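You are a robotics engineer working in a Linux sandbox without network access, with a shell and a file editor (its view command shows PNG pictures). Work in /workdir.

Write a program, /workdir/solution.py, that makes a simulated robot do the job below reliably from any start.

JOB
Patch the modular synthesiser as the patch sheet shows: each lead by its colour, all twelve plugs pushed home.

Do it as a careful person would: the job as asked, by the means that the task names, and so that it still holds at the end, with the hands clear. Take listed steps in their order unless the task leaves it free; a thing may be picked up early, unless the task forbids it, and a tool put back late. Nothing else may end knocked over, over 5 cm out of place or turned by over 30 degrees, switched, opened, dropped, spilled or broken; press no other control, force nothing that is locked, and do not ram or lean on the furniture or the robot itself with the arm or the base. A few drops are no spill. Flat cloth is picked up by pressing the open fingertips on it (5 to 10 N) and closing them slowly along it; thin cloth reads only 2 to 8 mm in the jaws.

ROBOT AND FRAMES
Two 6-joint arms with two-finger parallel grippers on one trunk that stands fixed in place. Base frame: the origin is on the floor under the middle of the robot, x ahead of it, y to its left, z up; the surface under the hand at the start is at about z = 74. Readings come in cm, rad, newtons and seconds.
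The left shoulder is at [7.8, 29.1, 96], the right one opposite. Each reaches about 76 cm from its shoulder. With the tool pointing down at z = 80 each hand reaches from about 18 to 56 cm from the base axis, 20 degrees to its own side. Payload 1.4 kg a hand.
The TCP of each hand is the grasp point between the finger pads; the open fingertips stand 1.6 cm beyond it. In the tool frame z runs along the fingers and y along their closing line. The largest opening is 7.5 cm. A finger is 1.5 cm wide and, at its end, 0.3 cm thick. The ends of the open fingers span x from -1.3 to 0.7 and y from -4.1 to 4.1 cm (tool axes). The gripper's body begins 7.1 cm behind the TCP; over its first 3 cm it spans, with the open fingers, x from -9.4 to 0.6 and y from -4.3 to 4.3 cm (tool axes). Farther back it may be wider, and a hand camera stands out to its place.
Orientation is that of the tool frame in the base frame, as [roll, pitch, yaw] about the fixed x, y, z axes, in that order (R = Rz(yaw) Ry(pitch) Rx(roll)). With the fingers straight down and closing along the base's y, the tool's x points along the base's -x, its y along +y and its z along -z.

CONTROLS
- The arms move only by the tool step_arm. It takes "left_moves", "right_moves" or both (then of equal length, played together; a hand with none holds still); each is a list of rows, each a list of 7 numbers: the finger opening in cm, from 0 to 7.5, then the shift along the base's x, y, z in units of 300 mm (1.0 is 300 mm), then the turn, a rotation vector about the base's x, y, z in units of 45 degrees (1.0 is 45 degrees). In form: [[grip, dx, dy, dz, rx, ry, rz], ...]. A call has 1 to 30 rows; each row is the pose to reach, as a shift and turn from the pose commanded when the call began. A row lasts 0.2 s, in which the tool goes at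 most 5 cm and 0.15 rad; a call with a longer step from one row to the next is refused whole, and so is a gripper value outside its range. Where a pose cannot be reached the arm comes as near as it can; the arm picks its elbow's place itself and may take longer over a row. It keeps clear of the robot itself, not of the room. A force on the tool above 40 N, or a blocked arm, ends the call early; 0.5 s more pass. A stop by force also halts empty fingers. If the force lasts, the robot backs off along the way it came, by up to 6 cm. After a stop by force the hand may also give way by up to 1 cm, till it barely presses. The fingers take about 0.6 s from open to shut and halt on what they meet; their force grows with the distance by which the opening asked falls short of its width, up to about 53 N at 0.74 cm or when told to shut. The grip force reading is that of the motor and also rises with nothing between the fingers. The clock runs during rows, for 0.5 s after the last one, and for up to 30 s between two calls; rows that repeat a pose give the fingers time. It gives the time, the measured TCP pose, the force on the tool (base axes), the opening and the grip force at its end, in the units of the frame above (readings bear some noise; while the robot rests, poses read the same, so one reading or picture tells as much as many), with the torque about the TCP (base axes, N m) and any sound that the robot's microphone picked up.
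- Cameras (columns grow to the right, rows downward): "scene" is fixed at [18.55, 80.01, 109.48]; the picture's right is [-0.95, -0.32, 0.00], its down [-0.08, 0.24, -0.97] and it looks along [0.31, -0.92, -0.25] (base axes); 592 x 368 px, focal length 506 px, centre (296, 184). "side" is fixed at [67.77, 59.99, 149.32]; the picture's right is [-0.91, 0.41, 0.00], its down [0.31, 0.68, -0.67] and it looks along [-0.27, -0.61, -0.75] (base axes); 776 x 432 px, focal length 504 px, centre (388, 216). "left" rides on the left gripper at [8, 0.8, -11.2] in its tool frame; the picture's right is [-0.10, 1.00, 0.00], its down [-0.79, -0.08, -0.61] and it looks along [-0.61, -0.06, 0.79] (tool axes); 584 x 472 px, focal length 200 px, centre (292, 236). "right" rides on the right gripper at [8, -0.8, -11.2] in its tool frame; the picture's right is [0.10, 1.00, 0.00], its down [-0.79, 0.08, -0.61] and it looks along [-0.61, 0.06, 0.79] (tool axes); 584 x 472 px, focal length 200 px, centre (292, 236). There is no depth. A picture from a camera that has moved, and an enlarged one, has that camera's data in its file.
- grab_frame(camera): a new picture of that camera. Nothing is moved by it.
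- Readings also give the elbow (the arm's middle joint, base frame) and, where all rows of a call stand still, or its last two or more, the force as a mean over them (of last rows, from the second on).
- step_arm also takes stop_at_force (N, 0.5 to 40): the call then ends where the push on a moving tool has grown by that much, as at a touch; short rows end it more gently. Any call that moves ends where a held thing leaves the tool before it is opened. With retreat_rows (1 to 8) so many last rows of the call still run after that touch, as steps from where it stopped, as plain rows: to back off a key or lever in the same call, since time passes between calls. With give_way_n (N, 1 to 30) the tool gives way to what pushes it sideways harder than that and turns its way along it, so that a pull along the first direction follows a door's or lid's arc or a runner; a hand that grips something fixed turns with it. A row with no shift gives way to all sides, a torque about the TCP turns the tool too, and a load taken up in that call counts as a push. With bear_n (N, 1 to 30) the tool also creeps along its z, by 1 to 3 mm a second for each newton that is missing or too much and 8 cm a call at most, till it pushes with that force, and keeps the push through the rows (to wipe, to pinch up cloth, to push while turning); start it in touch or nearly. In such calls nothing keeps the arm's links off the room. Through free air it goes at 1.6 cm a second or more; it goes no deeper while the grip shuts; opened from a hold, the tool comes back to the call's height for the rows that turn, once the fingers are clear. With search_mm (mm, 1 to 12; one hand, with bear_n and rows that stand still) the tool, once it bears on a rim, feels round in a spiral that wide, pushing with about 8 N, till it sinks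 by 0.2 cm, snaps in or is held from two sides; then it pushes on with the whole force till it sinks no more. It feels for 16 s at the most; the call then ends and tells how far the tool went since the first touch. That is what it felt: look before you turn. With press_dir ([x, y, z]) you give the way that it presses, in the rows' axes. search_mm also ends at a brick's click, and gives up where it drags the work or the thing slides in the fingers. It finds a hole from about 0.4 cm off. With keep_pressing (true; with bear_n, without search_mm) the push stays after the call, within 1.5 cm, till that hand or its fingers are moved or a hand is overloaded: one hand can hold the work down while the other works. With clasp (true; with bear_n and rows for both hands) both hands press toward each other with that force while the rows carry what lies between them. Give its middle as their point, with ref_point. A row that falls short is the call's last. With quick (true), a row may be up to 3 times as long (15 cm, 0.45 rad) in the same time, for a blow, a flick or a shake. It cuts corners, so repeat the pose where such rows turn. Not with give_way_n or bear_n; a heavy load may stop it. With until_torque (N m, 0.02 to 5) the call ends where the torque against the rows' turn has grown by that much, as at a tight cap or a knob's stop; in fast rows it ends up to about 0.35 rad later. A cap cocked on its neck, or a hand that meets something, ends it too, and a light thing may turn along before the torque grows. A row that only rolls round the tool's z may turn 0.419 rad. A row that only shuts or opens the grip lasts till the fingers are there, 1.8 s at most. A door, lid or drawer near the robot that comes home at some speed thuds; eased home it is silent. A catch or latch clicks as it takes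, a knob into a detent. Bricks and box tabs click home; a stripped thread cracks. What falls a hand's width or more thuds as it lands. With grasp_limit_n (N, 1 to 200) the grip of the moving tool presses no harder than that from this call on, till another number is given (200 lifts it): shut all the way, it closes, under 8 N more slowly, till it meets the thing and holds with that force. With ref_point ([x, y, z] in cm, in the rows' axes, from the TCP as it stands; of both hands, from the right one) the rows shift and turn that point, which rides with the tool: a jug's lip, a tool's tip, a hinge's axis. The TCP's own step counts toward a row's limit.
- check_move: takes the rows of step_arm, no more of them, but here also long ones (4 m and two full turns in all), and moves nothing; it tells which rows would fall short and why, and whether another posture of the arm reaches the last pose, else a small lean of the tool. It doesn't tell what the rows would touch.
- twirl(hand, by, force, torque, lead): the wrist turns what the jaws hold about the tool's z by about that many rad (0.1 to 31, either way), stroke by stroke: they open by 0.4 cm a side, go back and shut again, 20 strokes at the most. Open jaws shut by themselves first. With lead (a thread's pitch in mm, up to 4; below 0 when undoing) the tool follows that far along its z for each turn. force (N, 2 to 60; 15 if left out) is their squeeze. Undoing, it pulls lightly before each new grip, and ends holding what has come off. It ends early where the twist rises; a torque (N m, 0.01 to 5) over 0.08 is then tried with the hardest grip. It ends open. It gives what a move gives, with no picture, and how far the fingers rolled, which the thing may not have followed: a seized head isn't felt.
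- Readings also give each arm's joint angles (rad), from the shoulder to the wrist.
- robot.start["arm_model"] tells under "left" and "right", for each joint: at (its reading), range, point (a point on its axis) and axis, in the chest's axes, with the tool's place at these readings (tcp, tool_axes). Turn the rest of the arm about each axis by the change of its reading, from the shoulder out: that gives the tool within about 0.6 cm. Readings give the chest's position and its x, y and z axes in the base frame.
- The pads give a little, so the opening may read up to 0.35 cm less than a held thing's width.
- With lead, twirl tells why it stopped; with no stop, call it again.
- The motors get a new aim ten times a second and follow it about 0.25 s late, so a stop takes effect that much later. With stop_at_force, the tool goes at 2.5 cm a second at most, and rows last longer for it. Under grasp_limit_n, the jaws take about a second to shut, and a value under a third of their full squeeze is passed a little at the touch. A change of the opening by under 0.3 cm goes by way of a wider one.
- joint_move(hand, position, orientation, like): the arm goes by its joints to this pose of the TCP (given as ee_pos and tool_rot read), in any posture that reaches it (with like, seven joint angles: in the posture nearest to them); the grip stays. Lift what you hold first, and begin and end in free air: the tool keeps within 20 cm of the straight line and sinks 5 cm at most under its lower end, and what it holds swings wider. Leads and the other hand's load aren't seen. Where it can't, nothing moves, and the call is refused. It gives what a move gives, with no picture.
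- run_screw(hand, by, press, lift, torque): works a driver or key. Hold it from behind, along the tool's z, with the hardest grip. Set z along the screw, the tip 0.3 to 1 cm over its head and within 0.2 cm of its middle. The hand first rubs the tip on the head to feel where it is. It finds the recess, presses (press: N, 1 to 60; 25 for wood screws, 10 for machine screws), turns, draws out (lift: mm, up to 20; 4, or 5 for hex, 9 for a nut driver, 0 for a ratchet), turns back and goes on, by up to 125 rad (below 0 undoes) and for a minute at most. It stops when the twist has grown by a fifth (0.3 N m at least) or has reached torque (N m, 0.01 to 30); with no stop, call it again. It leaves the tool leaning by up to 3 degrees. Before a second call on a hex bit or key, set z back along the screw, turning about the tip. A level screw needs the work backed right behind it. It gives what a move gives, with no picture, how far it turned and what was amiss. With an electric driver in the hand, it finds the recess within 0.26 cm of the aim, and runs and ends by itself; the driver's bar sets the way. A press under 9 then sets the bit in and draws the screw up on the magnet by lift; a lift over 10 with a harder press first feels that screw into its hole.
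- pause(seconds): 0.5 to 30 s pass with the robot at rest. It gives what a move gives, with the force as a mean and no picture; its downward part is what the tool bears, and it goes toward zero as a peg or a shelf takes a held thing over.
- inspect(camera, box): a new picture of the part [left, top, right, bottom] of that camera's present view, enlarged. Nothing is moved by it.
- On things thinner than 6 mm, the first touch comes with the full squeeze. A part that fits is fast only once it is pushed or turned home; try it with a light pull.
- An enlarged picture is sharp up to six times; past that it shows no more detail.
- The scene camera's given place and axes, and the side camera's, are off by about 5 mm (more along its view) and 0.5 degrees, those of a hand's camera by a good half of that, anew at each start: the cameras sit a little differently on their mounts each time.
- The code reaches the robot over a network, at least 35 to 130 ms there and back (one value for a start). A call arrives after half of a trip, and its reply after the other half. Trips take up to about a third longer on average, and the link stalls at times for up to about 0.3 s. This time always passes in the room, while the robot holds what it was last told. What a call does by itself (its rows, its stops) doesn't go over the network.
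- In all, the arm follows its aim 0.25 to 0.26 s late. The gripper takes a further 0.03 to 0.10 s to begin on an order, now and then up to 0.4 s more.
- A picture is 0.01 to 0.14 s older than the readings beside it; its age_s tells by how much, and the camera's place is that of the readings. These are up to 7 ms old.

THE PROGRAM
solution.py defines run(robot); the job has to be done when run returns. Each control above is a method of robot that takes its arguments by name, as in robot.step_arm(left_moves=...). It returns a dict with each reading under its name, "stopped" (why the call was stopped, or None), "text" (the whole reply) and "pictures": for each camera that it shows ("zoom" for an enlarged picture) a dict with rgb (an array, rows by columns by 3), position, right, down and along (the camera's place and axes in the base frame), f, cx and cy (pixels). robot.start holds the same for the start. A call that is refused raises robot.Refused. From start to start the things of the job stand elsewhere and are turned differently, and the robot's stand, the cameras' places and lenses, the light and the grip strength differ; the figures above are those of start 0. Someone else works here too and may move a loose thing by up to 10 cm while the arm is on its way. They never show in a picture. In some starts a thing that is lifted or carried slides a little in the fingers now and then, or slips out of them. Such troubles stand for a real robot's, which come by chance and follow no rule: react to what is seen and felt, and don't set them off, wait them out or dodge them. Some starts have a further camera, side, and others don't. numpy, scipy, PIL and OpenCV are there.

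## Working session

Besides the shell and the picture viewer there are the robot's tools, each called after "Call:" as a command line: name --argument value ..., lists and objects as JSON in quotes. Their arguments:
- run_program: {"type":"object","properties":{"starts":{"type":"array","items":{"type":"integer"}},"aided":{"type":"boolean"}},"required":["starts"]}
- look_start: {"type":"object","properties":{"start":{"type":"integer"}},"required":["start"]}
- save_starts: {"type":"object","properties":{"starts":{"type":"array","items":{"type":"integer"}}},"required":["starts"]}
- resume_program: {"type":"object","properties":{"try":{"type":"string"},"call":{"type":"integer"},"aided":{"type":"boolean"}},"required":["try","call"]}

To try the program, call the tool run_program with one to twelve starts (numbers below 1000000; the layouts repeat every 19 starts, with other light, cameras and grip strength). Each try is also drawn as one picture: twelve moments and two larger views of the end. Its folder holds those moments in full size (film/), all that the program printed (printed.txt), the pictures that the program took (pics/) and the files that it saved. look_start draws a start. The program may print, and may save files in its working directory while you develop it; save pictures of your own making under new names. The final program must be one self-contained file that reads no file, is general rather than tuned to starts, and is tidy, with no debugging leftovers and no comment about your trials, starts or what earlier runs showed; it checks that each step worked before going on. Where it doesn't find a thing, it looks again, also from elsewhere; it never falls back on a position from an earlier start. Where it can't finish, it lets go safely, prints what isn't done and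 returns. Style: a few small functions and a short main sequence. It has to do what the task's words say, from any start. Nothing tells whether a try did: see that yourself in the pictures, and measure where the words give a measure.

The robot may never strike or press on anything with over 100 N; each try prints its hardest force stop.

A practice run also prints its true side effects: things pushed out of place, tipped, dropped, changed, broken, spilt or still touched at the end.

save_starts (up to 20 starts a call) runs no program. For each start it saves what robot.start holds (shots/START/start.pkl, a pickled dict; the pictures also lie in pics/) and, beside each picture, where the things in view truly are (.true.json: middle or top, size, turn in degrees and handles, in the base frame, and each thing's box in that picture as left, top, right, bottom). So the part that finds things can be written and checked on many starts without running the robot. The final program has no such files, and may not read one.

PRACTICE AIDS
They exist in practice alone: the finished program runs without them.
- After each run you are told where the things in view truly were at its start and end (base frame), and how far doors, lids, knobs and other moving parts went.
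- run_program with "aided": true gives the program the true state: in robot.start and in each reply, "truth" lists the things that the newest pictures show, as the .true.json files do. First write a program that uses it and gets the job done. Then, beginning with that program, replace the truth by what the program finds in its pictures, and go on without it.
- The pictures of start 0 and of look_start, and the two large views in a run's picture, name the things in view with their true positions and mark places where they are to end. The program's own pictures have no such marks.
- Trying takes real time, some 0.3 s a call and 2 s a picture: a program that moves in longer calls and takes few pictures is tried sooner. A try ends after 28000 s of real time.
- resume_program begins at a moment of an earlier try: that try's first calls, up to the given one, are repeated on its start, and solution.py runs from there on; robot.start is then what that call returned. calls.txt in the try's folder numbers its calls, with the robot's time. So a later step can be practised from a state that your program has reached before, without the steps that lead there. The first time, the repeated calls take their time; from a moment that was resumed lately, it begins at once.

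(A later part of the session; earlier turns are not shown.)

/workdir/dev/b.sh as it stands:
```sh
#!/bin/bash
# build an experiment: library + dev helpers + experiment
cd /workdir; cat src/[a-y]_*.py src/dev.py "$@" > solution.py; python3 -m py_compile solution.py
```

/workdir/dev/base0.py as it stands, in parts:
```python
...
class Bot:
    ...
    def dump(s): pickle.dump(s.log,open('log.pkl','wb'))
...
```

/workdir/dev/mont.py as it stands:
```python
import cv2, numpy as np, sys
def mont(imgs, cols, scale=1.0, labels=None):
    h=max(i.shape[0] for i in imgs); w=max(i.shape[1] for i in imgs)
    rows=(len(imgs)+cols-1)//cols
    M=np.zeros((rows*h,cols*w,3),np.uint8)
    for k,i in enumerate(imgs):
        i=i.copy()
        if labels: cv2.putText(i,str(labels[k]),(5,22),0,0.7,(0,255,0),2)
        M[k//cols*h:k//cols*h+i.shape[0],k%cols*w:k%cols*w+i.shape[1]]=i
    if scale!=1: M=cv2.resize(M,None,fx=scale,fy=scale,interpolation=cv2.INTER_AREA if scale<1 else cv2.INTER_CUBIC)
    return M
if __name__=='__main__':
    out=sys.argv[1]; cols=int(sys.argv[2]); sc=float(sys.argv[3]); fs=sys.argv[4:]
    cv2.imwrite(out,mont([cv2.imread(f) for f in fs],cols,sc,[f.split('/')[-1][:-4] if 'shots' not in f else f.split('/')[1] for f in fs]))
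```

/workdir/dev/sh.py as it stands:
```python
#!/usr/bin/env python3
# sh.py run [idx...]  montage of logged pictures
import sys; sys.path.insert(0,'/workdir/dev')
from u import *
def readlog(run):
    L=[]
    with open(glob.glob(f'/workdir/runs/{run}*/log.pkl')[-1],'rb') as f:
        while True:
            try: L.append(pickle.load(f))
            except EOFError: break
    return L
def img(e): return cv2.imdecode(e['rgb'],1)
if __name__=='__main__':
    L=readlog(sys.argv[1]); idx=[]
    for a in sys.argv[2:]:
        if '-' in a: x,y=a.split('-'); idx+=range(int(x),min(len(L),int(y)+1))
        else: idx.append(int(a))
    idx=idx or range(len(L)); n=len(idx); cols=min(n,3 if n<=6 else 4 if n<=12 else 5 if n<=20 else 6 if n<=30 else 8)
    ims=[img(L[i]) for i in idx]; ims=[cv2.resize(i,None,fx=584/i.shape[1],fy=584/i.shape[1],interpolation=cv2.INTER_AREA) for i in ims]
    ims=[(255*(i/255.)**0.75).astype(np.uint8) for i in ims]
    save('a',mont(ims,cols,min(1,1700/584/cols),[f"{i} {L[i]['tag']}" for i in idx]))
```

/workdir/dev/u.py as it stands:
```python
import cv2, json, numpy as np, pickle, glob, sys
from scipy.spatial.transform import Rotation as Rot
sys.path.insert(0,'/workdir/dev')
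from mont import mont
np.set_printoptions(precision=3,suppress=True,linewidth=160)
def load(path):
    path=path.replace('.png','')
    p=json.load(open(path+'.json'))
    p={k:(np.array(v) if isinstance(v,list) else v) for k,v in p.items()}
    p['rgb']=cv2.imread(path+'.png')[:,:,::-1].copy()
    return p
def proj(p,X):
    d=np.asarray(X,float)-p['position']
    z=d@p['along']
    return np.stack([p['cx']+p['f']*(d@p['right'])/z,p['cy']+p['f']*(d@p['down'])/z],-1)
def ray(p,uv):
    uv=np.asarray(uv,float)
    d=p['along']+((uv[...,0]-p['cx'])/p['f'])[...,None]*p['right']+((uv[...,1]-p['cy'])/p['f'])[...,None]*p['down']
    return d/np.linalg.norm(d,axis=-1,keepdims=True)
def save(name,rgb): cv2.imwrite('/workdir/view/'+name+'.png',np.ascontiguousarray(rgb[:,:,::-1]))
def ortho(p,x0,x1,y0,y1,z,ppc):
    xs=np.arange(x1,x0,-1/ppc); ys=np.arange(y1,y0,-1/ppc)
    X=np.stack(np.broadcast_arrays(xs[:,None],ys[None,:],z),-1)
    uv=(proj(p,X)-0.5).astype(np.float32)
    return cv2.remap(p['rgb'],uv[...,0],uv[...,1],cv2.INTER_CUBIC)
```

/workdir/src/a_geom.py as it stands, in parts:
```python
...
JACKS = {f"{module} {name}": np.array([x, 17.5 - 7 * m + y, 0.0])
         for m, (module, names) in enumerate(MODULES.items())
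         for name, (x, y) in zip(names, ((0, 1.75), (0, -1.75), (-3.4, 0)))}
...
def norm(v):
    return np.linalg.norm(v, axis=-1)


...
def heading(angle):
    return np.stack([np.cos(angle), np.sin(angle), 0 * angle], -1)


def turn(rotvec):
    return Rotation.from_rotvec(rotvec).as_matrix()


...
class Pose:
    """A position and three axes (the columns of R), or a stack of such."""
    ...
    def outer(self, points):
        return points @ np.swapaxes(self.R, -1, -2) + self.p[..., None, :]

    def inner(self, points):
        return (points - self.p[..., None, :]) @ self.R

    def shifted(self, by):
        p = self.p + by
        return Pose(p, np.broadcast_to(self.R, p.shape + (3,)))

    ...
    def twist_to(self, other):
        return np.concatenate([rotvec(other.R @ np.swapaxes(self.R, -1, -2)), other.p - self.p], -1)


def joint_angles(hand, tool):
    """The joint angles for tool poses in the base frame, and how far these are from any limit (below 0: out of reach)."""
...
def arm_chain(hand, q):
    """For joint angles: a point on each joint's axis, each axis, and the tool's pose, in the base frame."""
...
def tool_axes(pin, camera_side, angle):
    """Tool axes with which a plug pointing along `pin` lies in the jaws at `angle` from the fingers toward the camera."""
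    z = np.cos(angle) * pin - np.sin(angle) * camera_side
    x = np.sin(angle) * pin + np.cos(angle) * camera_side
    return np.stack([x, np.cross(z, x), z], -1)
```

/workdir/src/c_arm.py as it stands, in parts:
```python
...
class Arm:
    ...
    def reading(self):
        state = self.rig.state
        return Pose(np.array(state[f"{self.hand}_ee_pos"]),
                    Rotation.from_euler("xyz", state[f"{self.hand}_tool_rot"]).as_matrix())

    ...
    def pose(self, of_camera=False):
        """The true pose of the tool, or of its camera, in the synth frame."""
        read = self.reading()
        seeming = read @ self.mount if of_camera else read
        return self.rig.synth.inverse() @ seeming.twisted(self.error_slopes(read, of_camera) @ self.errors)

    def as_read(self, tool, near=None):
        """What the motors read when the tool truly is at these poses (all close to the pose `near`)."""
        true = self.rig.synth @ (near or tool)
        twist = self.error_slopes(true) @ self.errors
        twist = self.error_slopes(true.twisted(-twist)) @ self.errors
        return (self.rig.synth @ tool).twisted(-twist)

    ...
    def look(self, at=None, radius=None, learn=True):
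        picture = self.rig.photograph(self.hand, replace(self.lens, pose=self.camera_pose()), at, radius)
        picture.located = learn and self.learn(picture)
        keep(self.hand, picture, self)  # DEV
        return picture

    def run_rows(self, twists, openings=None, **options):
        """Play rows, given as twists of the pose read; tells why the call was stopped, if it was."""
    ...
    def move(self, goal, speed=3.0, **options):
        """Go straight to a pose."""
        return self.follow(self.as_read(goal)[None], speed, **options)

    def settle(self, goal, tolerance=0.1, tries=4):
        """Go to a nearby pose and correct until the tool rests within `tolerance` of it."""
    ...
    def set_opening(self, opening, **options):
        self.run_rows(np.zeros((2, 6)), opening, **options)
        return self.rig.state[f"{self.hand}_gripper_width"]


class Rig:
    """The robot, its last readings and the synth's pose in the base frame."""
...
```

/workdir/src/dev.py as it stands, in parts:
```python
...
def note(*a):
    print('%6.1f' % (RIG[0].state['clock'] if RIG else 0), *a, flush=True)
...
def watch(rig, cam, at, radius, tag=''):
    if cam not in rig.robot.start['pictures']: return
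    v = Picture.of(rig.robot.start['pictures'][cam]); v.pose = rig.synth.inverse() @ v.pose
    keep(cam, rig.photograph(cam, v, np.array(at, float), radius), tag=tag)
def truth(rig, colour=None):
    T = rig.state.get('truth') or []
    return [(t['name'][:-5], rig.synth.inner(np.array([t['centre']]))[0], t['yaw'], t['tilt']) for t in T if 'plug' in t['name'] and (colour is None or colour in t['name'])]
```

View /workdir/view/a.png

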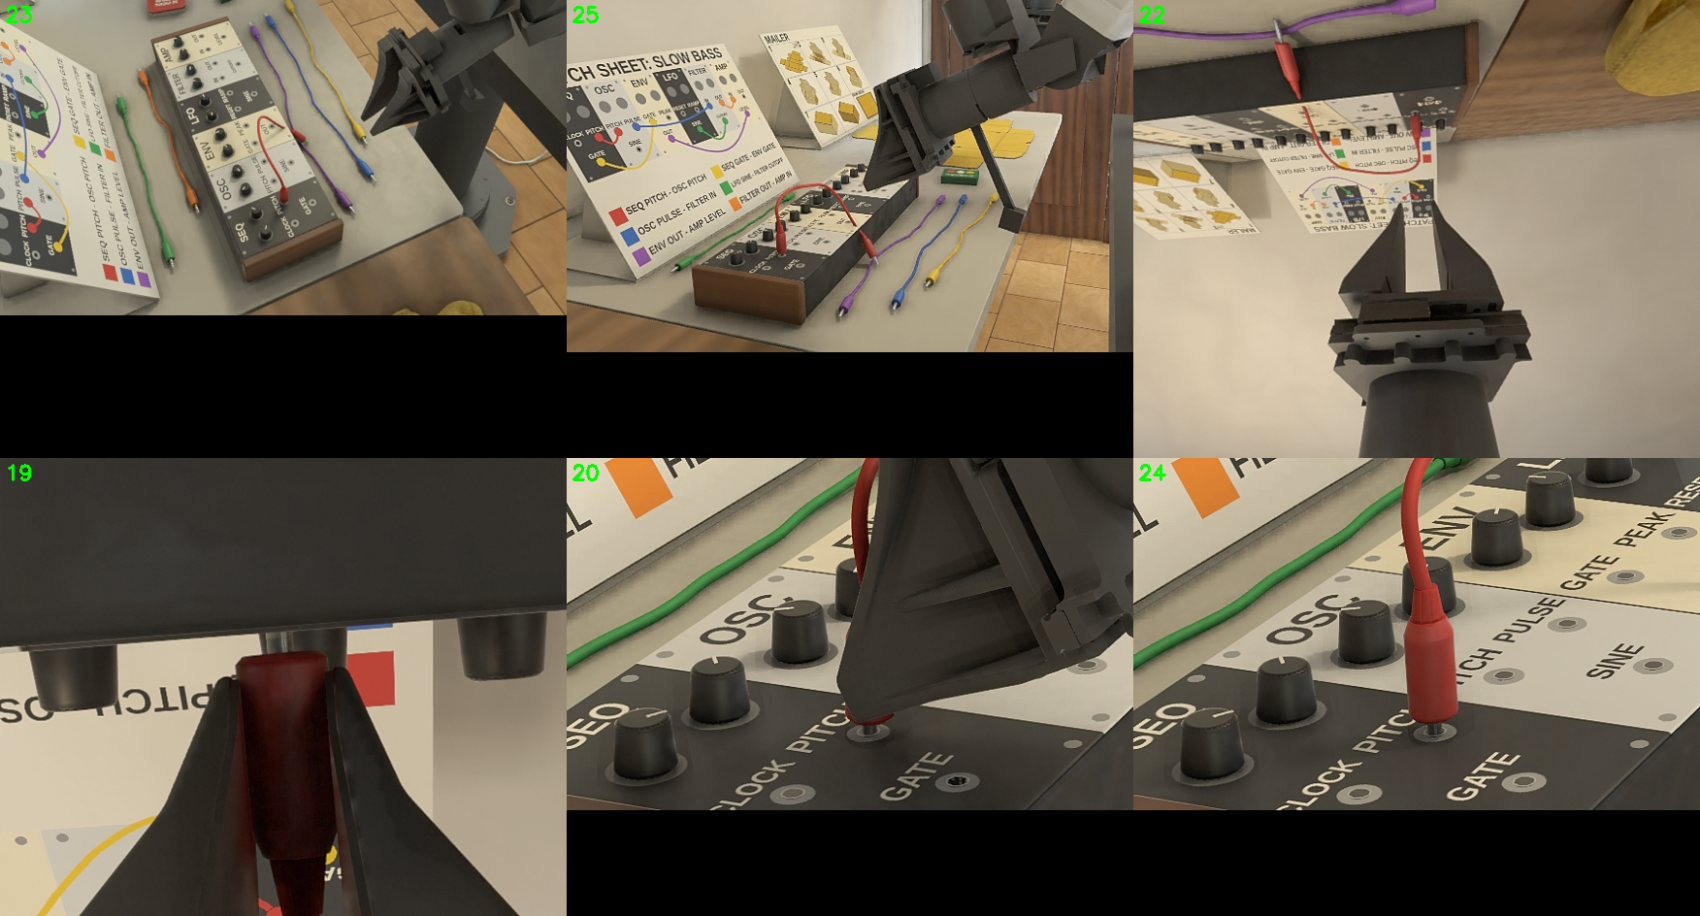

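```bash
cd /workdir; cat > dev/e4.py <<'E'
def st(arm,tag,I=None):
    s=arm.rig.state; h=arm.hand
    t=I.twist_to(arm.pose())
    note(tag,'d',t[3:],'rot',np.degrees(t[:3]).round(1),'F',s.get(h+'_mean force',s[h+'_ft_force']),'M',s[h+'_moment'],'w',s[h+'_gripper_width'],[ (k,v) for k,v in s.items() if not k.startswith(('left_','right_','chest','clock','text','pictures','truth','stopped','left j','right j'))])
def run(robot):
    rig=Rig(robot); RIG.append(rig); rig.synth=Pose(np.array([54.05,8.0,79.]),turn(0.012*Z)); L,Rr=rig.arms; r=np.radians
    L.set_opening(2.4)
    L.move(Pose(np.array([-12,7,14.]),tool_axes(-X,Z,r(90)))); L.look()
    L.move(Pose(np.array([-4,10,10.]),tool_axes(-Z,-X,r(55)))); L.look()
    phi=r(60); c=rig.synth.inner(np.array([[33.0,17.6,74.6]]))[0]; d=heading(r(90.3)); F=c+1.0*d
    d_t=np.array([np.sin(phi),0,np.cos(phi)]); u_t=np.array([np.cos(phi),0,-np.sin(phi)])
    F_t=np.array([.7,0,1.6])+.4*d_t-.1*u_t
    R=tool_axes(d,Z,phi); G=Pose(F-R@F_t,R)
    L.move(G.shifted(12*Z)); L.move(G.shifted(3*Z)); L.look(); L.settle(G.shifted(2*Z),tries=2)
    L.settle(G,tries=2)
    L.set_opening(0)
    L.move(G.shifted(10*Z))
    J=JACKS['SEQ PITCH']; R=tool_axes(-Z,-X,phi); I=Pose(J-R@F_t,R)
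    L.move(I.shifted(9*Z-3*X)); L.move(I.shifted(6*Z)); L.look(); L.look(L.pose().outer(F_t[None])[0],2.5,False)
    def step(goal):
        t=L.reading().twist_to(L.as_read(goal)); L.run_rows(np.array([t,t,t]))
    for off in [(0,0),(0.25,0),(0,-0.25)]:
        K=I.shifted(np.array([*off,0])); note('OFFSET',off)
        L.settle(K.shifted(2*Z),tries=3); watch(rig,'scene',J+Z,2); note(truth(rig,'red')[:1])
        for k in range(12):
            z=(L.pose().p-K.p)[2]; step(K.shifted((z-0.35)*Z)); st(L,'push',I)
            if rig.state['left_mean force'][2]>24: break
        watch(rig,'scene',J+Z,2); note(truth(rig,'red')[:1]); L.look(J+Z,2.5,False)
        for k in range(10):
            z=(L.pose().p-K.p)[2]; step(K.shifted((z+0.6)*Z)); st(L,'pull',I)
            if z>1.6: break
        L.look(J+Z,2.5,False)
E
dev/b.sh dev/e4.py
```

```text
(no output)
```

Call:
run_program --starts '[0]' --aided true

```text
start 0: the program ran to its end; ended at 105 s after 101 calls; force stops 0; side effects: sy red a is still touched; picture: runs/007_start0/film.png
truly, at the start (base frame, cm): red patch lead middle [33.1, 4.4, 74.3]; red plug middle [33.0, 17.6, 74.6], turned 1.0 degrees; red plug middle [33.1, -8.8, 74.6], turned 180.0 degrees; yellow patch lead middle [36.3, -0.7, 74.3]; yellow plug middle [37.4, 15.4, 74.6], turned 176.0 degrees; yellow plug middle [35.4, -16.9, 74.6], turned -3.0 degrees; blue patch lead middle [39.9, 3.8, 74.3]; blue plug middle [39.6, 22.0, 74.6], turned -179.0 degrees; blue plug middle [40.4, -14.4, 74.6], turned 2.0 degrees; green patch lead middle [70.3, 8.0, 74.3]; green plug middle [70.2, 22.2, 74.6], turned 0.0 degrees; green plug middle [70.2, -6.2, 74.6], turned 180.0 degrees; purple patch lead middle [44.5, 6.1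, 74.3]; purple plug middle [44.9, 25.3, 74.6], turned 177.0 degrees; purple plug middle [44.1, -13.0, 74.6], turned 0.0 degrees; orange patch lead middle [65.2, 2.6, 74.3]
truly, at the end (base frame, cm): red patch lead middle [52.7, 16.7, 84.2]; red plug middle [53.9, 23.7, 81.9], turned 9.0 degrees; red plug middle [46.8, 13.3, 76.0], turned 154.0 degrees; yellow patch lead middle [36.6, -0.7, 74.3]; yellow plug middle [37.5, 15.4, 74.6], turned 177.0 degrees; yellow plug middle [35.3, -16.9, 74.6], turned 3.0 degrees; blue patch lead middle [41.2, 3.8, 74.3]; blue plug middle [39.8, 21.8, 74.6], turned -168.0 degrees; blue plug middle [40.3, -14.3, 74.6], turned 22.0 degrees; green patch lead middle [70.3, 8.0, 74.3]; green plug middle [70.2, 22.2, 74.6], turned 0.0 degrees; green plug middle [70.2, -6.2, 74.6], turned 180.0 degrees; purple patch lead middle [45.4, 6.1, 74.3]; purple plug middle [45.0, 25.1, 74.6], turned -173.0 degrees; purple plug middle [44.0, -13.0, 74.6], turned 1.0 degrees; orange patch lead middle [65.2, 2.6, 74.3]
] M [-0.01, 0.04, -0.04] w 1.07 []
  78.2 pic 12 left 
  78.2 OFFSET (0, -0.25)
  80.7 settle [0.03 0.   0.01] [-0.28  0.08 -0.14]
  80.7 pic 13 scene 
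  80.7 [('red', array([ 0.24, 15.8 ,  2.9 ]), 10.0, 0)]
  82.0 push d [ 0.06 -0.26  2.1 ] rot [ 0.2 -0.5  0.1] F [0.26, 0.08, 0.82] M [0.02, 0.01, -0.01] w 1.07 []
  83.1 push d [ 0.03 -0.3   1.82] rot [ 0.  -0.4  0.2] F [0.04, 0.21, 0.92] M [0.0, 0.02, 0.02] w 1.07 []
  84.3 push d [-0.01 -0.37  1.5 ] rot [-0.2 -0.  -0.2] F [-1.27, 0.31, 1.76] M [0.01, 0.03, -0.01] w 1.07 []
  85.5 push d [ 0.13 -0.31  1.47] rot [-0.3 -0.5 -0.1] F [-0.86, -0.45, 1.57] M [-0.01, 0.03, -0.01] w 1.07 []
  86.7 push d [ 0.24 -0.34  1.45] rot [-0.4 -0.9 -0.1] F [-2.11, 0.63, 2.64] M [0.01, 0.04, -0.02] w 1.07 []
  87.8 push d [ 0.27 -0.36  1.43] rot [-0.3 -0.9  0. ] F [-1.89, 0.24, 2.69] M [0.04, 0.01, -0.01] w 1.07 []
  89.0 push d [ 0.28 -0.31  1.41] rot [-0.3 -0.9  0. ] F [-1.44, 0.11, 3.44] M [-0.03, 0.03, -0.04] w 1.07 []
  90.2 push d [ 0.31 -0.28  1.37] rot [-0.3 -0.8  0.1] F [-2.09, 0.04, 4.2] M [-0.02, 0.02, -0.02] w 1.07 []
  91.4 push d [ 0.28 -0.41  1.37] rot [-0.2 -0.8  0.1] F [-1.84, 0.46, 4.33] M [-0.03, 0.04, -0.01] w 1.07 []
  92.6 push d [ 0.28 -0.28  1.35] rot [-0.2 -0.8 -0. ] F [-1.23, -0.32, 4.87] M [-0.04, 0.03, -0.02] w 1.07 []
  93.8 push d [ 0.27 -0.35  1.33] rot [-0.2 -0.6 -0. ] F [-3.14, -0.02, 6.22] M [-0.02, 0.03, -0.05] w 1.07 []
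  94.9 push d [ 0.26 -0.35  1.31] rot [ 0.  -0.6 -0.1] F [-2.19, 0.05, 6.71] M [-0.03, 0.03, -0.01] w 1.07 []
  94.9 pic 14 scene 
  94.9 [('red', array([ 0.64, 15.49,  2.4 ]), 9.0, 1)]
  94.9 pic 15 left 
  96.3 pull d [ 0.25 -0.3   1.41] rot [ 0.  -0.6 -0.1] F [2.3, -0.32, 2.15] M [-0.04, -0.12, -0.07] w 1.07 []
  97.5 pull d [-0.36 -0.13  1.39] rot [0.5 1.4 0.1] F [3.56, -0.34, 0.18] M [-0.01, -0.18, -0.03] w 1.07 []
  98.7 pull d [-0.47 -0.06  1.47] rot [0.4 1.5 0. ] F [2.1, -0.68, 0.5] M [-0.02, -0.07, 0.0] w 1.07 []
  99.8 pull d [-0.58 -0.1   1.53] rot [0.5 1.8 0.1] F [1.43, -0.36, 0.63] M [-0.04, -0.05, -0.01] w 1.07 []
 101.0 pull d [-0.55 -0.03  1.56] rot [0.4 1.6 0. ] F [1.11, -0.68, -0.48] M [0.0, -0.02, 0.02] w 1.07 []
 102.2 pull d [-0.55 -0.06  1.58] rot [0.4 1.5 0.1] F [0.44, 0.13, -0.16] M [0.01, -0.04, 0.01] w 1.07 []
 103.4 pull d [-0.45 -0.11  1.7 ] rot [ 0.3  1.1 -0. ] F [-0.07, -0.33, -0.59] M [0.01, 0.02, -0.03] w 1.07 []
 104.5 pull d [-0.15 -0.19  2.05] rot [ 0.1  0.1 -0. ] F [-0.16, 0.11, -0.63] M [0.01, 0.03, -0.02] w 1.07 []
 104.5 pic 16 left
```

```bash
cd /workdir; grep -v "pic \|panel" runs/007_start0/printed.txt | head -60; python3 dev/sh.py 007 4-20
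```

```text
  13.3 settle [-0.07  0.05  0.02] [-0.28  0.02  0.06]
  15.0 settle [-0.01  0.08 -0.29] [0.03 0.18 0.28]
  22.5 OFFSET (0, 0)
  25.7 settle [-0.01  0.04  0.06] [ 0.16  0.06 -0.05]
  25.7 [('red', array([ 0.24, 15.9 ,  2.8 ]), 10.0, 0)]
  27.0 push d [-0.16  0.12  1.51] rot [-0.1  0.3  0.2] F [-0.22, -0.32, 0.99] M [-0.01, 0.04, 0.02] w 1.07 []
  28.1 push d [0.02 0.03 1.48] rot [-0.1 -0.3 -0.1] F [-1.35, -0.37, 1.8] M [0.0, 0.04, 0.02] w 1.07 []
  29.3 push d [0.17 0.01 1.47] rot [-0.2 -0.9 -0.1] F [-2.44, 0.46, 3.03] M [-0.01, 0.0, -0.01] w 1.07 []
  30.5 push d [ 0.28 -0.08  1.44] rot [-0.2 -1.2 -0.2] F [-2.06, 0.48, 3.53] M [-0.02, 0.03, 0.01] w 1.07 []
  31.7 push d [ 0.35 -0.11  1.43] rot [-0.1 -0.8 -0.1] F [-2.52, 0.44, 3.49] M [-0.05, -0.02, -0.01] w 1.07 []
  32.9 push d [ 0.34 -0.1   1.42] rot [-0.2 -0.8 -0.1] F [-1.98, 0.41, 3.78] M [-0.01, -0.03, -0.01] w 1.07 []
  34.0 push d [ 0.33 -0.14  1.39] rot [-0.1 -0.8 -0. ] F [-1.33, -0.02, 4.42] M [0.01, 0.04, -0.03] w 1.07 []
  35.2 push d [ 0.33 -0.1   1.36] rot [-0.2 -0.8 -0.1] F [-1.35, -0.02, 4.83] M [-0.04, -0.03, 0.0] w 1.07 []
  36.4 push d [ 0.33 -0.07  1.34] rot [-0.2 -0.8 -0.1] F [-0.44, -0.08, 4.84] M [0.0, 0.0, -0.03] w 1.07 []
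  37.5 push d [ 0.32 -0.06  1.32] rot [-0.2 -0.8 -0.1] F [-0.47, -0.34, 5.44] M [0.01, -0.02, -0.01] w 1.07 []
  38.7 push d [ 0.3  -0.01  1.3 ] rot [-0.2 -0.8 -0.1] F [-0.44, -0.73, 5.95] M [-0.01, -0.06, -0.02] w 1.07 []
  39.9 push d [ 0.29 -0.02  1.27] rot [-0.1 -0.8  0. ] F [-0.84, -0.04, 7.04] M [-0.04, -0.02, -0.03] w 1.07 []
  39.9 [('red', array([ 0.64, 15.89,  2.4 ]), 10.0, 1)]
  41.3 pull d [0.11 0.01 1.36] rot [-0. -0.  0.] F [1.65, -1.07, 3.29] M [-0.01, -0.11, -0.04] w 1.07 []
  42.5 pull d [-0.28  0.04  1.38] rot [ 0.2  1.2 -0. ] F [2.25, -0.68, 2.45] M [-0.01, -0.14, -0.04] w 1.07 []
  43.6 pull d [-0.53  0.09  1.44] rot [0.3 1.6 0.1] F [2.13, -0.55, 1.94] M [-0.06, -0.09, -0.03] w 1.07 []
  44.8 pull d [-0.58  0.05  1.49] rot [0.4 1.6 0.1] F [1.99, -0.16, 1.15] M [0.0, -0.08, -0.05] w 1.07 []
  46.0 pull d [-0.59  0.15  1.5 ] rot [0.3 1.4 0.2] F [1.52, -0.39, 0.82] M [0.02, -0.05, -0.03] w 1.07 []
  47.1 pull d [-0.56  0.26  1.53] rot [0.4 1.4 0.2] F [1.34, -0.9, 0.29] M [-0.02, 0.0, -0.01] w 1.07 []
  48.3 pull d [-0.57  0.16  1.57] rot [0.3 1.3 0.2] F [-0.46, 0.04, -0.08] M [-0.07, -0.02, -0.04] w 1.07 []
  49.5 pull d [-0.53  0.14  1.59] rot [0.4 1.4 0.1] F [-0.05, -0.05, -0.31] M [-0.02, 0.03, 0.0] w 1.07 []
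  50.7 pull d [-0.35  0.11  1.76] rot [ 0.1  1.  -0.2] F [-0.23, -0.06, -0.85] M [0.01, 0.02, -0.01] w 1.07 []
  51.9 pull d [ 0.01 -0.01  2.12] rot [ 0.   0.2 -0.1] F [0.02, -0.02, -1.43] M [0.0, -0.02, -0.02] w 1.07 []
  51.9 OFFSET (0.25, 0)
  54.4 settle [-0.26  0.01 -0.29] [0.14 0.57 0.06]
  54.4 [('red', array([ 0.64, 15.79,  3.2 ]), 9.0, 0)]
  55.7 push d [0.39 0.02 2.09] rot [-0.1 -0.3  0.1] F [-0.21, -0.4, 0.95] M [0.0, 0.0, 0.03] w 1.07 []
  56.9 push d [0.28 0.01 1.68] rot [ 0.   0.2 -0.1] F [0.0, 0.28, 0.8] M [-0.02, 0.0, -0.01] w 1.07 []
  58.0 push d [0.28 0.02 1.5 ] rot [0.  0.1 0. ] F [-0.19, 0.27, 1.5] M [0.0, -0.01, 0.0] w 1.07 []
  59.2 push d [ 0.5  -0.05  1.46] rot [-0.1 -0.8 -0.1] F [-0.3, 0.28, 2.66] M [0.01, 0.05, -0.02] w 1.07 []
  60.4 push d [ 0.53 -0.1   1.46] rot [-0.2 -1.  -0. ] F [0.28, 0.01, 1.82] M [0.02, 0.01, -0.02] w 1.07 []
  61.6 push d [ 0.51 -0.08  1.44] rot [-0.2 -1.1 -0. ] F [-0.54, -0.17, 2.27] M [-0.03, -0.02, 0.03] w 1.07 []
  62.8 push d [0.51 0.02 1.42] rot [-0.2 -1.   0.1] F [-1.23, -0.22, 2.44] M [0.0, -0.04, 0.01] w 1.07 []
  63.9 push d [ 0.49 -0.08  1.39] rot [-0.2 -1.  -0. ] F [-0.9, 0.16, 3.46] M [-0.02, -0.03, 0.02] w 1.07 []
  65.1 push d [ 0.55 -0.09  1.36] rot [-0.1 -0.6  0.1] F [-2.63, 0.6, 5.29] M [-0.02, -0.01, 0.0] w 1.07 []
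  66.3 push d [ 0.55 -0.03  1.37] rot [-0.1 -0.6  0.1] F [-1.17, -0.32, 5.27] M [0.0, -0.01, 0.01] w 1.07 []
  67.5 push d [ 0.54 -0.04  1.35] rot [-0.1 -0.6  0.1] F [-0.87, 0.01, 5.22] M [-0.04, -0.05, -0.02] w 1.07 []
  68.6 push d [ 0.53 -0.05  1.32] rot [-0.2 -0.7 -0. ] F [-1.09, 0.07, 5.62] M [-0.02, 0.02, -0.01] w 1.07 []
  68.6 [('red', array([ 0.84, 15.89,  2.4 ]), 9.0, 1)]
  70.0 pull d [0.41 0.01 1.4 ] rot [-0.1 -0.3  0.1] F [2.22, -0.6, 2.81] M [-0.02, -0.14, 0.02] w 1.07 []
  71.2 pull d [0.   0.11 1.44] rot [0.2 1.1 0.2] F [2.51, -0.34, 1.6] M [-0.03, -0.08, 0.0] w 1.07 []
  72.4 pull d [-0.19  0.04  1.47] rot [0.4 1.6 0. ] F [2.01, -1.03, 1.26] M [-0.05, -0.1, -0.02] w 1.07 []
  73.5 pull d [-0.34  0.16  1.51] rot [0.4 1.6 0.1] F [1.81, -0.94, 0.48] M [-0.08, -0.05, 0.0] w 1.07 []
  74.7 pull d [-0.36  0.09  1.52] rot [ 0.3  1.4 -0.1] F [1.21, -0.13, 0.31] M [0.01, 0.0, 0.04] w 1.07 []
  75.9 pull d [-0.34  0.13  1.54] rot [0.3 1.4 0. ] F [-0.47, -0.36, 0.34] M [-0.03, -0.05, 0.0] w 1.07 []
  77.1 pull d [-0.31  0.18  1.62] rot [0.3 1.2 0.1] F [0.52, 0.0, -0.16] M [0.0, 0.0, -0.01] w 1.07 []
  78.2 pull d [0.06 0.03 1.93] rot [ 0.1  0.7 -0.1] F [-0.35, 0.07, -0.65] M [-0.01, 0.04, -0.04] w 1.07 []
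  78.2 OFFSET (0, -0.25)
  80.7 settle [0.03 0.   0.01] [-0.28  0.08 -0.14]
  80.7 [('red', array([ 0.24, 15.8 ,  2.9 ]), 10.0, 0)]
  82.0 push d [ 0.06 -0.26  2.1 ] rot [ 0.2 -0.5  0.1] F [0.26, 0.08, 0.82] M [0.02, 0.01, -0.01] w 1.07 []
  83.1 push d [ 0.03 -0.3   1.82] rot [ 0.  -0.4  0.2] F [0.04, 0.21, 0.92] M [0.0, 0.02, 0.02] w 1.07 []
  84.3 push d [-0.01 -0.37  1.5 ] rot [-0.2 -0.  -0.2] F [-1.27, 0.31, 1.76] M [0.01, 0.03, -0.01] w 1.07 []
  85.5 push d [ 0.13 -0.31  1.47] rot [-0.3 -0.5 -0.1] F [-0.86, -0.45, 1.57] M [-0.01, 0.03, -0.01] w 1.07 []
  86.7 push d [ 0.24 -0.34  1.45] rot [-0.4 -0.9 -0.1] F [-2.11, 0.63, 2.64] M [0.01, 0.04, -0.02] w 1.07 []
```

```bash
cd /workdir; cat > dev/e5.py <<'E'
def run(robot):
    rig=Rig(robot); RIG.append(rig); r=np.radians; D=[]
    rng=np.random.default_rng(1)
    for A in rig.arms:
        h=A.hand; sg=1 if h=='left' else -1; cmd=A.reading()
        def go(q,tag,hold=0,speed=.13):
            nonlocal cmd
            q0=joint_angles(h,cmd)[0]; goal=arm_chain(h,q)[2]; t=cmd.twist_to(goal)
            n=int(max(1,np.ceil(max(norm(t[3:])/3,norm(t[:3])/speed))))
            path=arm_chain(h,q0+(q-q0)*np.minimum(np.arange(1,n+1+hold)/n,1)[:,None])[2]
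            s=A.run_rows(cmd.twist_to(path),1.2); cmd=A.reading() if s else goal
            D.append(dict(h=h,tag=tag,qc=q,q=joint_angles(h,A.reading())[0],qr=rig.state[h+'_joint angles'],F=rig.state.get(h+'_mean force',rig.state[h+'_ft_force']),M=rig.state[h+'_moment'],t=rig.state['clock']))
        q0=joint_angles(h,cmd)[0]
        for P,R in [((52,28*sg,95),tool_axes(-Z,-X,r(60))),((38,32*sg,92),tool_axes(-X,Z,r(90)))]:
            q=joint_angles(h,Pose(np.array(P,float),R))[0]; go(q,'big')
            for k in range(5): go(q+rng.normal(0,.06,6),'mid')
            go(q,'mid'); 
            s=np.array([1,1,-1,1,1,1.])
            for k in [1,2,3,4,5,4,3,2,1,0,-1,-2,-3,-4]: go(q+k*.005*s,'small')
            go(q-4*.005*s,'wait',3)
        go(q0,'big')
    pickle.dump(D,open('d.pkl','wb'))
E
dev/b.sh dev/e5.py
```

```text
(no output)
```

Call:
run_program --starts '[0,20,46,105]'

```text
start 0: the program ran to its end; ended at 86 s after 90 calls; force stops 0; side effects: none; picture: runs/008_start0/film.png
truly, at the start (base frame, cm): red patch lead middle [33.1, 4.4, 74.3]; red plug middle [33.0, 17.6, 74.6], turned 1.0 degrees; red plug middle [33.1, -8.8, 74.6], turned 180.0 degrees; yellow patch lead middle [36.3, -0.7, 74.3]; yellow plug middle [37.4, 15.4, 74.6], turned 176.0 degrees; yellow plug middle [35.4, -16.9, 74.6], turned -3.0 degrees; blue patch lead middle [39.9, 3.8, 74.3]; blue plug middle [39.6, 22.0, 74.6], turned -179.0 degrees; blue plug middle [40.4, -14.4, 74.6], turned 2.0 degrees; green patch lead middle [70.3, 8.0, 74.3]; green plug middle [70.2, 22.2, 74.6], turned 0.0 degrees; green plug middle [70.2, -6.2, 74.6], turned 180.0 degrees; purple patch lead middle [44.5, 6.1, 74.3]; purple plug middle [44.9, 25.3, 74.6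], turned 177.0 degrees; purple plug middle [44.1, -13.0, 74.6], turned 0.0 degrees; orange patch lead middle [65.2, 2.6, 74.3]
truly, at the end (base frame, cm): red patch lead middle [33.1, 4.4, 74.3]; red plug middle [33.0, 17.6, 74.6], turned 1.0 degrees; red plug middle [33.1, -8.8, 74.6], turned 180.0 degrees; yellow patch lead middle [36.3, -0.7, 74.3]; yellow plug middle [37.4, 15.4, 74.6], turned 176.0 degrees; yellow plug middle [35.4, -16.9, 74.6], turned -3.0 degrees; blue patch lead middle [39.9, 3.8, 74.3]; blue plug middle [39.6, 22.0, 74.6], turned -179.0 degrees; blue plug middle [40.4, -14.4, 74.6], turned 2.0 degrees; green patch lead middle [70.3, 8.0, 74.3]; green plug middle [70.2, 22.2, 74.6], turned 0.0 degrees; green plug middle [70.2, -6.2, 74.6], turned 180.0 degrees; purple patch lead middle [44.5, 6.1, 74.3]; purple plug middle [44.9, 25.3, 74.6], turned 177.0 degrees; purple plug middle [44.1, -13.0, 74.6], turned 0.0 degrees; orange patch lead middle [65.2, 2.6, 74.3]

start 20: the program ran to its end; ended at 86 s after 90 calls; force stops 0; side effects: none; picture: runs/008_start20/film.png
truly, at the start (base frame, cm): red patch lead middle [32.8, -8.7, 74.3]; red plug middle [32.3, 4.4, 74.6], turned 2.0 degrees; red plug middle [33.2, -21.9, 74.6], turned -178.0 degrees; yellow patch lead middle [36.4, -3.0, 74.3]; yellow plug middle [35.8, 13.2, 74.6], turned -178.0 degrees; yellow plug middle [37.2, -19.2, 74.6], turned 3.0 degrees; blue patch lead middle [40.3, -4.1, 74.3]; blue plug middle [40.4, 14.1, 74.6], turned 180.0 degrees; blue plug middle [40.4, -22.3, 74.6], turned 0.0 degrees; green patch lead middle [70.9, 2.2, 74.3]; green plug middle [70.3, 16.4, 74.6], turned 2.0 degrees; green plug middle [71.2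, -12.0, 74.6], turned -179.0 degrees; purple patch lead middle [43.3, -4.7, 74.3]; purple plug middle [43.3, 14.5, 74.6], turned 179.0 degrees; purple plug middle [43.3, -23.9, 74.6], turned 1.0 degrees; orange patch lead middle [68.3, -7.5, 74.3]
truly, at the end (base frame, cm): red patch lead middle [32.8, -8.7, 74.3]; red plug middle [32.3, 4.4, 74.6], turned 2.0 degrees; red plug middle [33.2, -21.9, 74.6], turned -178.0 degrees; yellow patch lead middle [36.4, -3.0, 74.3]; yellow plug middle [35.8, 13.2, 74.6], turned -178.0 degrees; yellow plug middle [37.2, -19.2, 74.6], turned 3.0 degrees; blue patch lead middle [40.3, -4.1, 74.3]; blue plug middle [40.4, 14.1, 74.6], turned 180.0 degrees; blue plug middle [40.4, -22.3, 74.6], turned 0.0 degrees; green patch lead middle [70.9, 2.2, 74.3]; green plug middle [70.3, 16.4, 74.6], turned 2.0 degrees; green plug middle [71.2, -12.0, 74.6], turned -179.0 degrees; purple patch lead middle [43.3, -4.7, 74.3]; purple plug middle [43.3, 14.5, 74.6], turned 179.0 degrees; purple plug middle [43.3, -23.9, 74.6], turned 1.0 degrees; orange patch lead middle [68.3, -7.5, 74.3]

start 46: the program ran to its end; ended at 89 s after 90 calls; force stops 0; side effects: none; picture: runs/008_start46/film.png
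truly, at the start (base frame, cm): red patch lead middle [34.4, -4.2, 74.3]; red plug middle [34.5, 9.0, 74.6], turned 0.0 degrees; red plug middle [34.2, -17.4, 74.6], turned 179.0 degrees; yellow patch lead middle [37.3, -7.0, 74.3]; yellow plug middle [37.4, 9.2, 74.6], turned 180.0 degrees; yellow plug middle [37.4, -23.2, 74.6], turned 0.0 degrees; blue patch lead middle [40.3, -9.1, 74.3]; blue plug middle [40.4, 9.1, 74.6], turned 180.0 degrees; blue plug middle [40.4, -27.3, 74.6], turned 0.0 degrees; green patch lead middle [71.8, -5.8, 74.3]; green plug middle [72.5, 8.3, 74.6], turned -3.0 degrees; green plug middle [70.9, -20.0, 74.6], turned 176.0 degrees; purple patch lead middle [43.3, -9.7, 74.3]; purple plug middle [43.3, 9.5, 74.6], turned 179.0 degrees; purple plug middle [43.3, -28.9, 74.6], turned 1.0 degrees; orange patch lead middle [69.0, -13.4, 74.3]
truly, at the end (base frame, cm): red patch lead middle [34.4, -4.2, 74.3]; red plug middle [34.5, 9.0, 74.6], turned 0.0 degrees; red plug middle [34.2, -17.4, 74.6], turned 179.0 degrees; yellow patch lead middle [37.3, -7.0, 74.3]; yellow plug middle [37.4, 9.2, 74.6], turned 180.0 degrees; yellow plug middle [37.4, -23.2, 74.6], turned 0.0 degrees; blue patch lead middle [40.3, -9.1, 74.3]; blue plug middle [40.4, 9.1, 74.6], turned 180.0 degrees; blue plug middle [40.4, -27.3, 74.6], turned 0.0 degrees; green patch lead middle [71.8, -5.8, 74.3]; green plug middle [72.5, 8.3, 74.6], turned -3.0 degrees; green plug middle [70.9, -20.0, 74.6], turned 176.0 degrees; purple patch lead middle [43.3, -9.7, 74.3]; purple plug middle [43.3, 9.5, 74.6], turned 179.0 degrees; purple plug middle [43.3, -28.9, 74.6], turned 1.0 degrees; orange patch lead middle [69.0, -13.4, 74.3]

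start 105: the program ran to its end; ended at 89 s after 90 calls; force stops 0; side effects: none; picture: runs/008_start105/film.png
truly, at the start (base frame, cm): red patch lead middle [33.9, 9.6, 74.3]; red plug middle [33.7, 22.8, 74.6], turned 1.0 degrees; red plug middle [33.9, -3.6, 74.6], turned 180.0 degrees; yellow patch lead middle [37.3, 8.0, 74.3]; yellow plug middle [37.4, 24.2, 74.6], turned 180.0 degrees; yellow plug middle [37.4, -8.2, 74.6], turned 0.0 degrees; blue patch lead middle [40.3, 5.9, 74.3]; blue plug middle [40.4, 24.1, 74.6], turned 180.0 degrees; blue plug middle [40.4, -12.3, 74.6], turned 0.0 degrees; green patch lead middle [74.5, 11.8, 74.3]; green plug middle [76.0, 25.9, 74.6], turned -6.0 degrees; green plug middle [72.9, -2.3, 74.6], turned 173.0 degrees; purple patch lead middle [43.3, 5.3, 74.3]; purple plug middle [43.3, 24.5, 74.6], turned 179.0 degrees; purple plug middle [43.3, -13.9, 74.6], turned 1.0 degrees; orange patch lead middle [66.4, 3.6, 74.3]
truly, at the end (base frame, cm): red patch lead middle [33.9, 9.6, 74.3]; red plug middle [33.7, 22.8, 74.6], turned 1.0 degrees; red plug middle [33.9, -3.6, 74.6], turned 180.0 degrees; yellow patch lead middle [37.3, 8.0, 74.3]; yellow plug middle [37.4, 24.2, 74.6], turned 180.0 degrees; yellow plug middle [37.4, -8.2, 74.6], turned 0.0 degrees; blue patch lead middle [40.3, 5.9, 74.3]; blue plug middle [40.4, 24.1, 74.6], turned 180.0 degrees; blue plug middle [40.4, -12.3, 74.6], turned 0.0 degrees; green patch lead middle [74.5, 11.8, 74.3]; green plug middle [76.0, 25.9, 74.6], turned -6.0 degrees; green plug middle [72.9, -2.3, 74.6], turned 173.0 degrees; purple patch lead middle [43.3, 5.3, 74.3]; purple plug middle [43.3, 24.5, 74.6], turned 179.0 degrees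; purple plug middle [43.3, -13.9, 74.6], turned 1.0 degrees; orange patch lead middle [66.4, 3.6, 74.3]
```

```bash
cd /workdir; python3 - <<'E'
import sys; sys.path.insert(0,'dev')
from u import *
im=np.full((1000,1800,3),255,np.uint8)
for a,d in enumerate(sorted(glob.glob('runs/008*/d.pkl'))):
    D=pickle.load(open(d,'rb'))
    off=np.array([e['qc']-e['q'] for e in D])*1000; dq=np.diff([e['q'] for e in D],axis=0,prepend=[D[0]['q']])*1000
    for h in ['left','right']:
        k=np.array([e['h']==h and e['tag']=='mid' for e in D]); s=''
        for j in range(6):
            m=k&(abs(dq[:,j])>5); A=np.c_[np.ones(m.sum()),np.sign(dq[m,j])]; x=np.linalg.lstsq(A,off[m,j],rcond=None)[0]; s+=' | %.1f %.1f sd%.1f'%(*x,(off[m,j]-A@x).std())
        print(d[5:-6],h,s)
    if a==0:
        for e,o,q in list(zip(D,off,dq))[:44]: print('%-6s'%e['tag'],o.round(0),q.round(0))
E
```

```text
008_start0 left  | -1.7 5.2 sd1.4 | 1.8 12.4 sd3.1 | -1.8 8.2 sd5.8 | -1.9 8.0 sd4.3 | 2.6 6.8 sd3.1 | -2.2 7.8 sd2.4
008_start0 right  | 0.8 3.0 sd2.1 | -2.3 12.7 sd3.2 | -3.6 6.9 sd3.9 | 4.6 5.7 sd4.6 | -0.5 6.2 sd2.3 | 1.0 7.4 sd2.6
big    [  6. -13.  14. -16.   7.   5.] [0. 0. 0. 0. 0. 0.]
mid    [  1.  13.  15. -15.  15.   7.] [ 26.  24.  19. -79.  46.  25.]
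mid    [-6.  1.  5.  8. -7.  8.] [-47.  -2.  13.  73. -30.   4.]
mid    [ -7. -16.  -5.   3.  -1. -11.] [-11. -28. -41.  23.  -6. -31.]
mid    [ -6. -15.  17. -16.   8.   7.] [ -4.  -7.   7. -33.  66.  59.]
mid    [ -7.  -7.   5. -12.  -3.  -9.] [-114. -106.    1.  -13.  -53.  -32.]
mid    [ 4. 13.  0.  9.  1. -9.] [152.  94.  15.   4. -17. -13.]
small  [ 2. 12. -5.  7.  5. -4.] [ 6.  6.  0.  7.  0. -0.]
small  [ 5. 14. -9.  4.  6.  2.] [ 2.  3. -1.  8.  5. -0.]
small  [  6.  14. -15.   9.   3.   5.] [4. 5. 1. 1. 8. 1.]
small  [  4.  11. -13.   5.  10.   6.] [ 7.  8. -7.  9. -3.  4.]
small  [  5.  13. -15.  10.   6.  10.] [ 4.  3. -3.  0.  9.  1.]
small  [  4.   8. -10.   4.  -1.   6.] [-4. -0. -0.  0.  2. -1.]
small  [ 1.  3. -5. -0. -4.  2.] [-2.  0.  0. -1. -2. -1.]
small  [-4.  0. -1.  1. -6. -3.] [-0. -2.  1. -6. -3. -0.]
small  [-4. -6.  6. -8.  0. -6.] [ -5.   1.  -3.   3. -11.  -2.]
small  [ -7. -10.   5.  -5.  -3.  -9.] [-1. -1.  6. -8. -2. -2.]
small  [ -3. -13.   8.  -9. -10.  -9.] [-9. -2.  2. -1.  2. -5.]
small  [ -6. -12.   8.  -9.  -6.  -6.] [-2. -6.  5. -5. -9. -8.]
small  [ -4. -10.   1.  -2. -11.  -6.] [ -7.  -7.  12. -12.  -0.  -5.]
small  [ -4. -14.   7.  -8.  -7.  -8.] [-5. -1. -1.  0. -9. -3.]
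wait   [ -4. -14.   7.  -7.  -7.  -7.] [-0. -0.  0. -0.  0. -1.]
big    [  3.  13. -13.   3.  -8.   9.] [ 127.  256. -551. 1344.  -29.   89.]
mid    [  4.  -7. -15.  10.  10.   4.] [126. -47. -20. 116.  20.  44.]
mid    [ -9.  -9.   1.  -3.  -7. -11.] [-145.  -29.   17. -102.  -95.  -65.]
mid    [  6.  17. -14.  -4.   7.  -2.] [12. 15. -1. -0. 61.  2.]
mid    [ 5. 15.  3. -4.  9. -4.] [ 41. 113.   8. -55.  40.   1.]
mid    [ 2. -9.  4.  7. -8.  0.] [  19.  -94.   35.   37. -102.    7.]
mid    [ -6.  13. -10.   2.   7.   9.] [-44.  42. -41.   6.  60.  10.]
small  [-2.  3. -3.  1.  8.  7.] [  1.  15. -12.   6.   3.   8.]
small  [-2. 10. -7.  5. 13.  4.] [ 6. -1. -1.  1. -0.  8.]
small  [  3.  12. -12.   8.  11.   8.] [-1.  3. -1.  3.  7.  1.]
small  [  5.  11. -11.   7.  10.   5.] [ 3.  6. -6.  6.  6.  8.]
small  [  4.  11. -11.   5.   8.   6.] [ 6.  4. -5.  7.  8.  4.]
small  [-2.  3. -2.  1.  6. -0.] [ 1.  3. -4. -1. -3.  1.]
small  [-2. -0.  2.  1. -1. -3.] [-4. -1.  1. -5.  2. -2.]
small  [-6. -6.  7. -6. -4. -8.] [-1.  1. -0.  2. -2. -0.]
small  [ -8. -11.   8.  -5.  -7. -11.] [-4.  0.  3. -6. -2. -2.]
small  [ -5. -16.  10.  -9. -12.  -9.] [-8. -0.  3. -1.  0. -7.]
small  [ -5. -12.   6.  -4.  -9. -10.] [ -5.  -9.   9. -10.  -8.  -4.]
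small  [ -4. -13.   7.  -7. -14.  -9.] [-6. -4.  4. -2. -0. -6.]
small  [ -5.  -8.   1.  -3. -11.  -9.] [ -3. -10.  11.  -8.  -8.  -5.]
small  [ -6. -13.   6.  -8. -11. -11.] [-5.  0.  0. -0. -5. -3.]
wait   [ -6. -13.   5.  -8. -11. -11.] [ 0. -0.  1. -0. -0.  0.]
008_start105 left  | -0.3 4.0 sd1.3 | -0.6 12.5 sd2.2 | -4.0 9.0 sd3.3 | 3.4 10.0 sd4.3 | 2.3 7.0 sd2.3 | 0.0 5.6 sd1.7
008_start105 right  | -0.5 5.0 sd0.9 | -1.9 13.3 sd2.2 | -0.1 8.8 sd3.7 | 0.6 4.7 sd4.0 | -0.8 5.2 sd1.7 | -0.1 4.9 sd2.3
008_start20 left  | 1.0 5.8 sd1.7 | 2.0 11.8 sd3.8 | -3.4 6.9 sd4.6 | 1.3 7.4 sd2.8 | -0.5 5.8 sd2.9 | 0.7 7.5 sd1.9
008_start20 right  | -0.6 5.5 sd2.7 | -2.6 13.1 sd5.6 | -2.4 10.3 sd4.3 | 0.2 5.6 sd3.5 | -0.5 4.5 sd3.2 | -0.0 7.9 sd4.6
008_start46 left  | -1.6 6.2 sd3.5 | 4.1 13.4 sd5.7 | -4.6 6.4 sd6.1 | 0.9 6.2 sd4.4 | 2.7 4.8 sd4.7 | -1.3 8.2 sd3.0
008_start46 right  | 0.1 5.2 sd2.6 | -1.0 12.6 sd5.2 | -5.5 12.0 sd7.5 | 4.2 7.4 sd5.9 | -0.8 6.8 sd3.2 | -0.8 6.4 sd3.1
```

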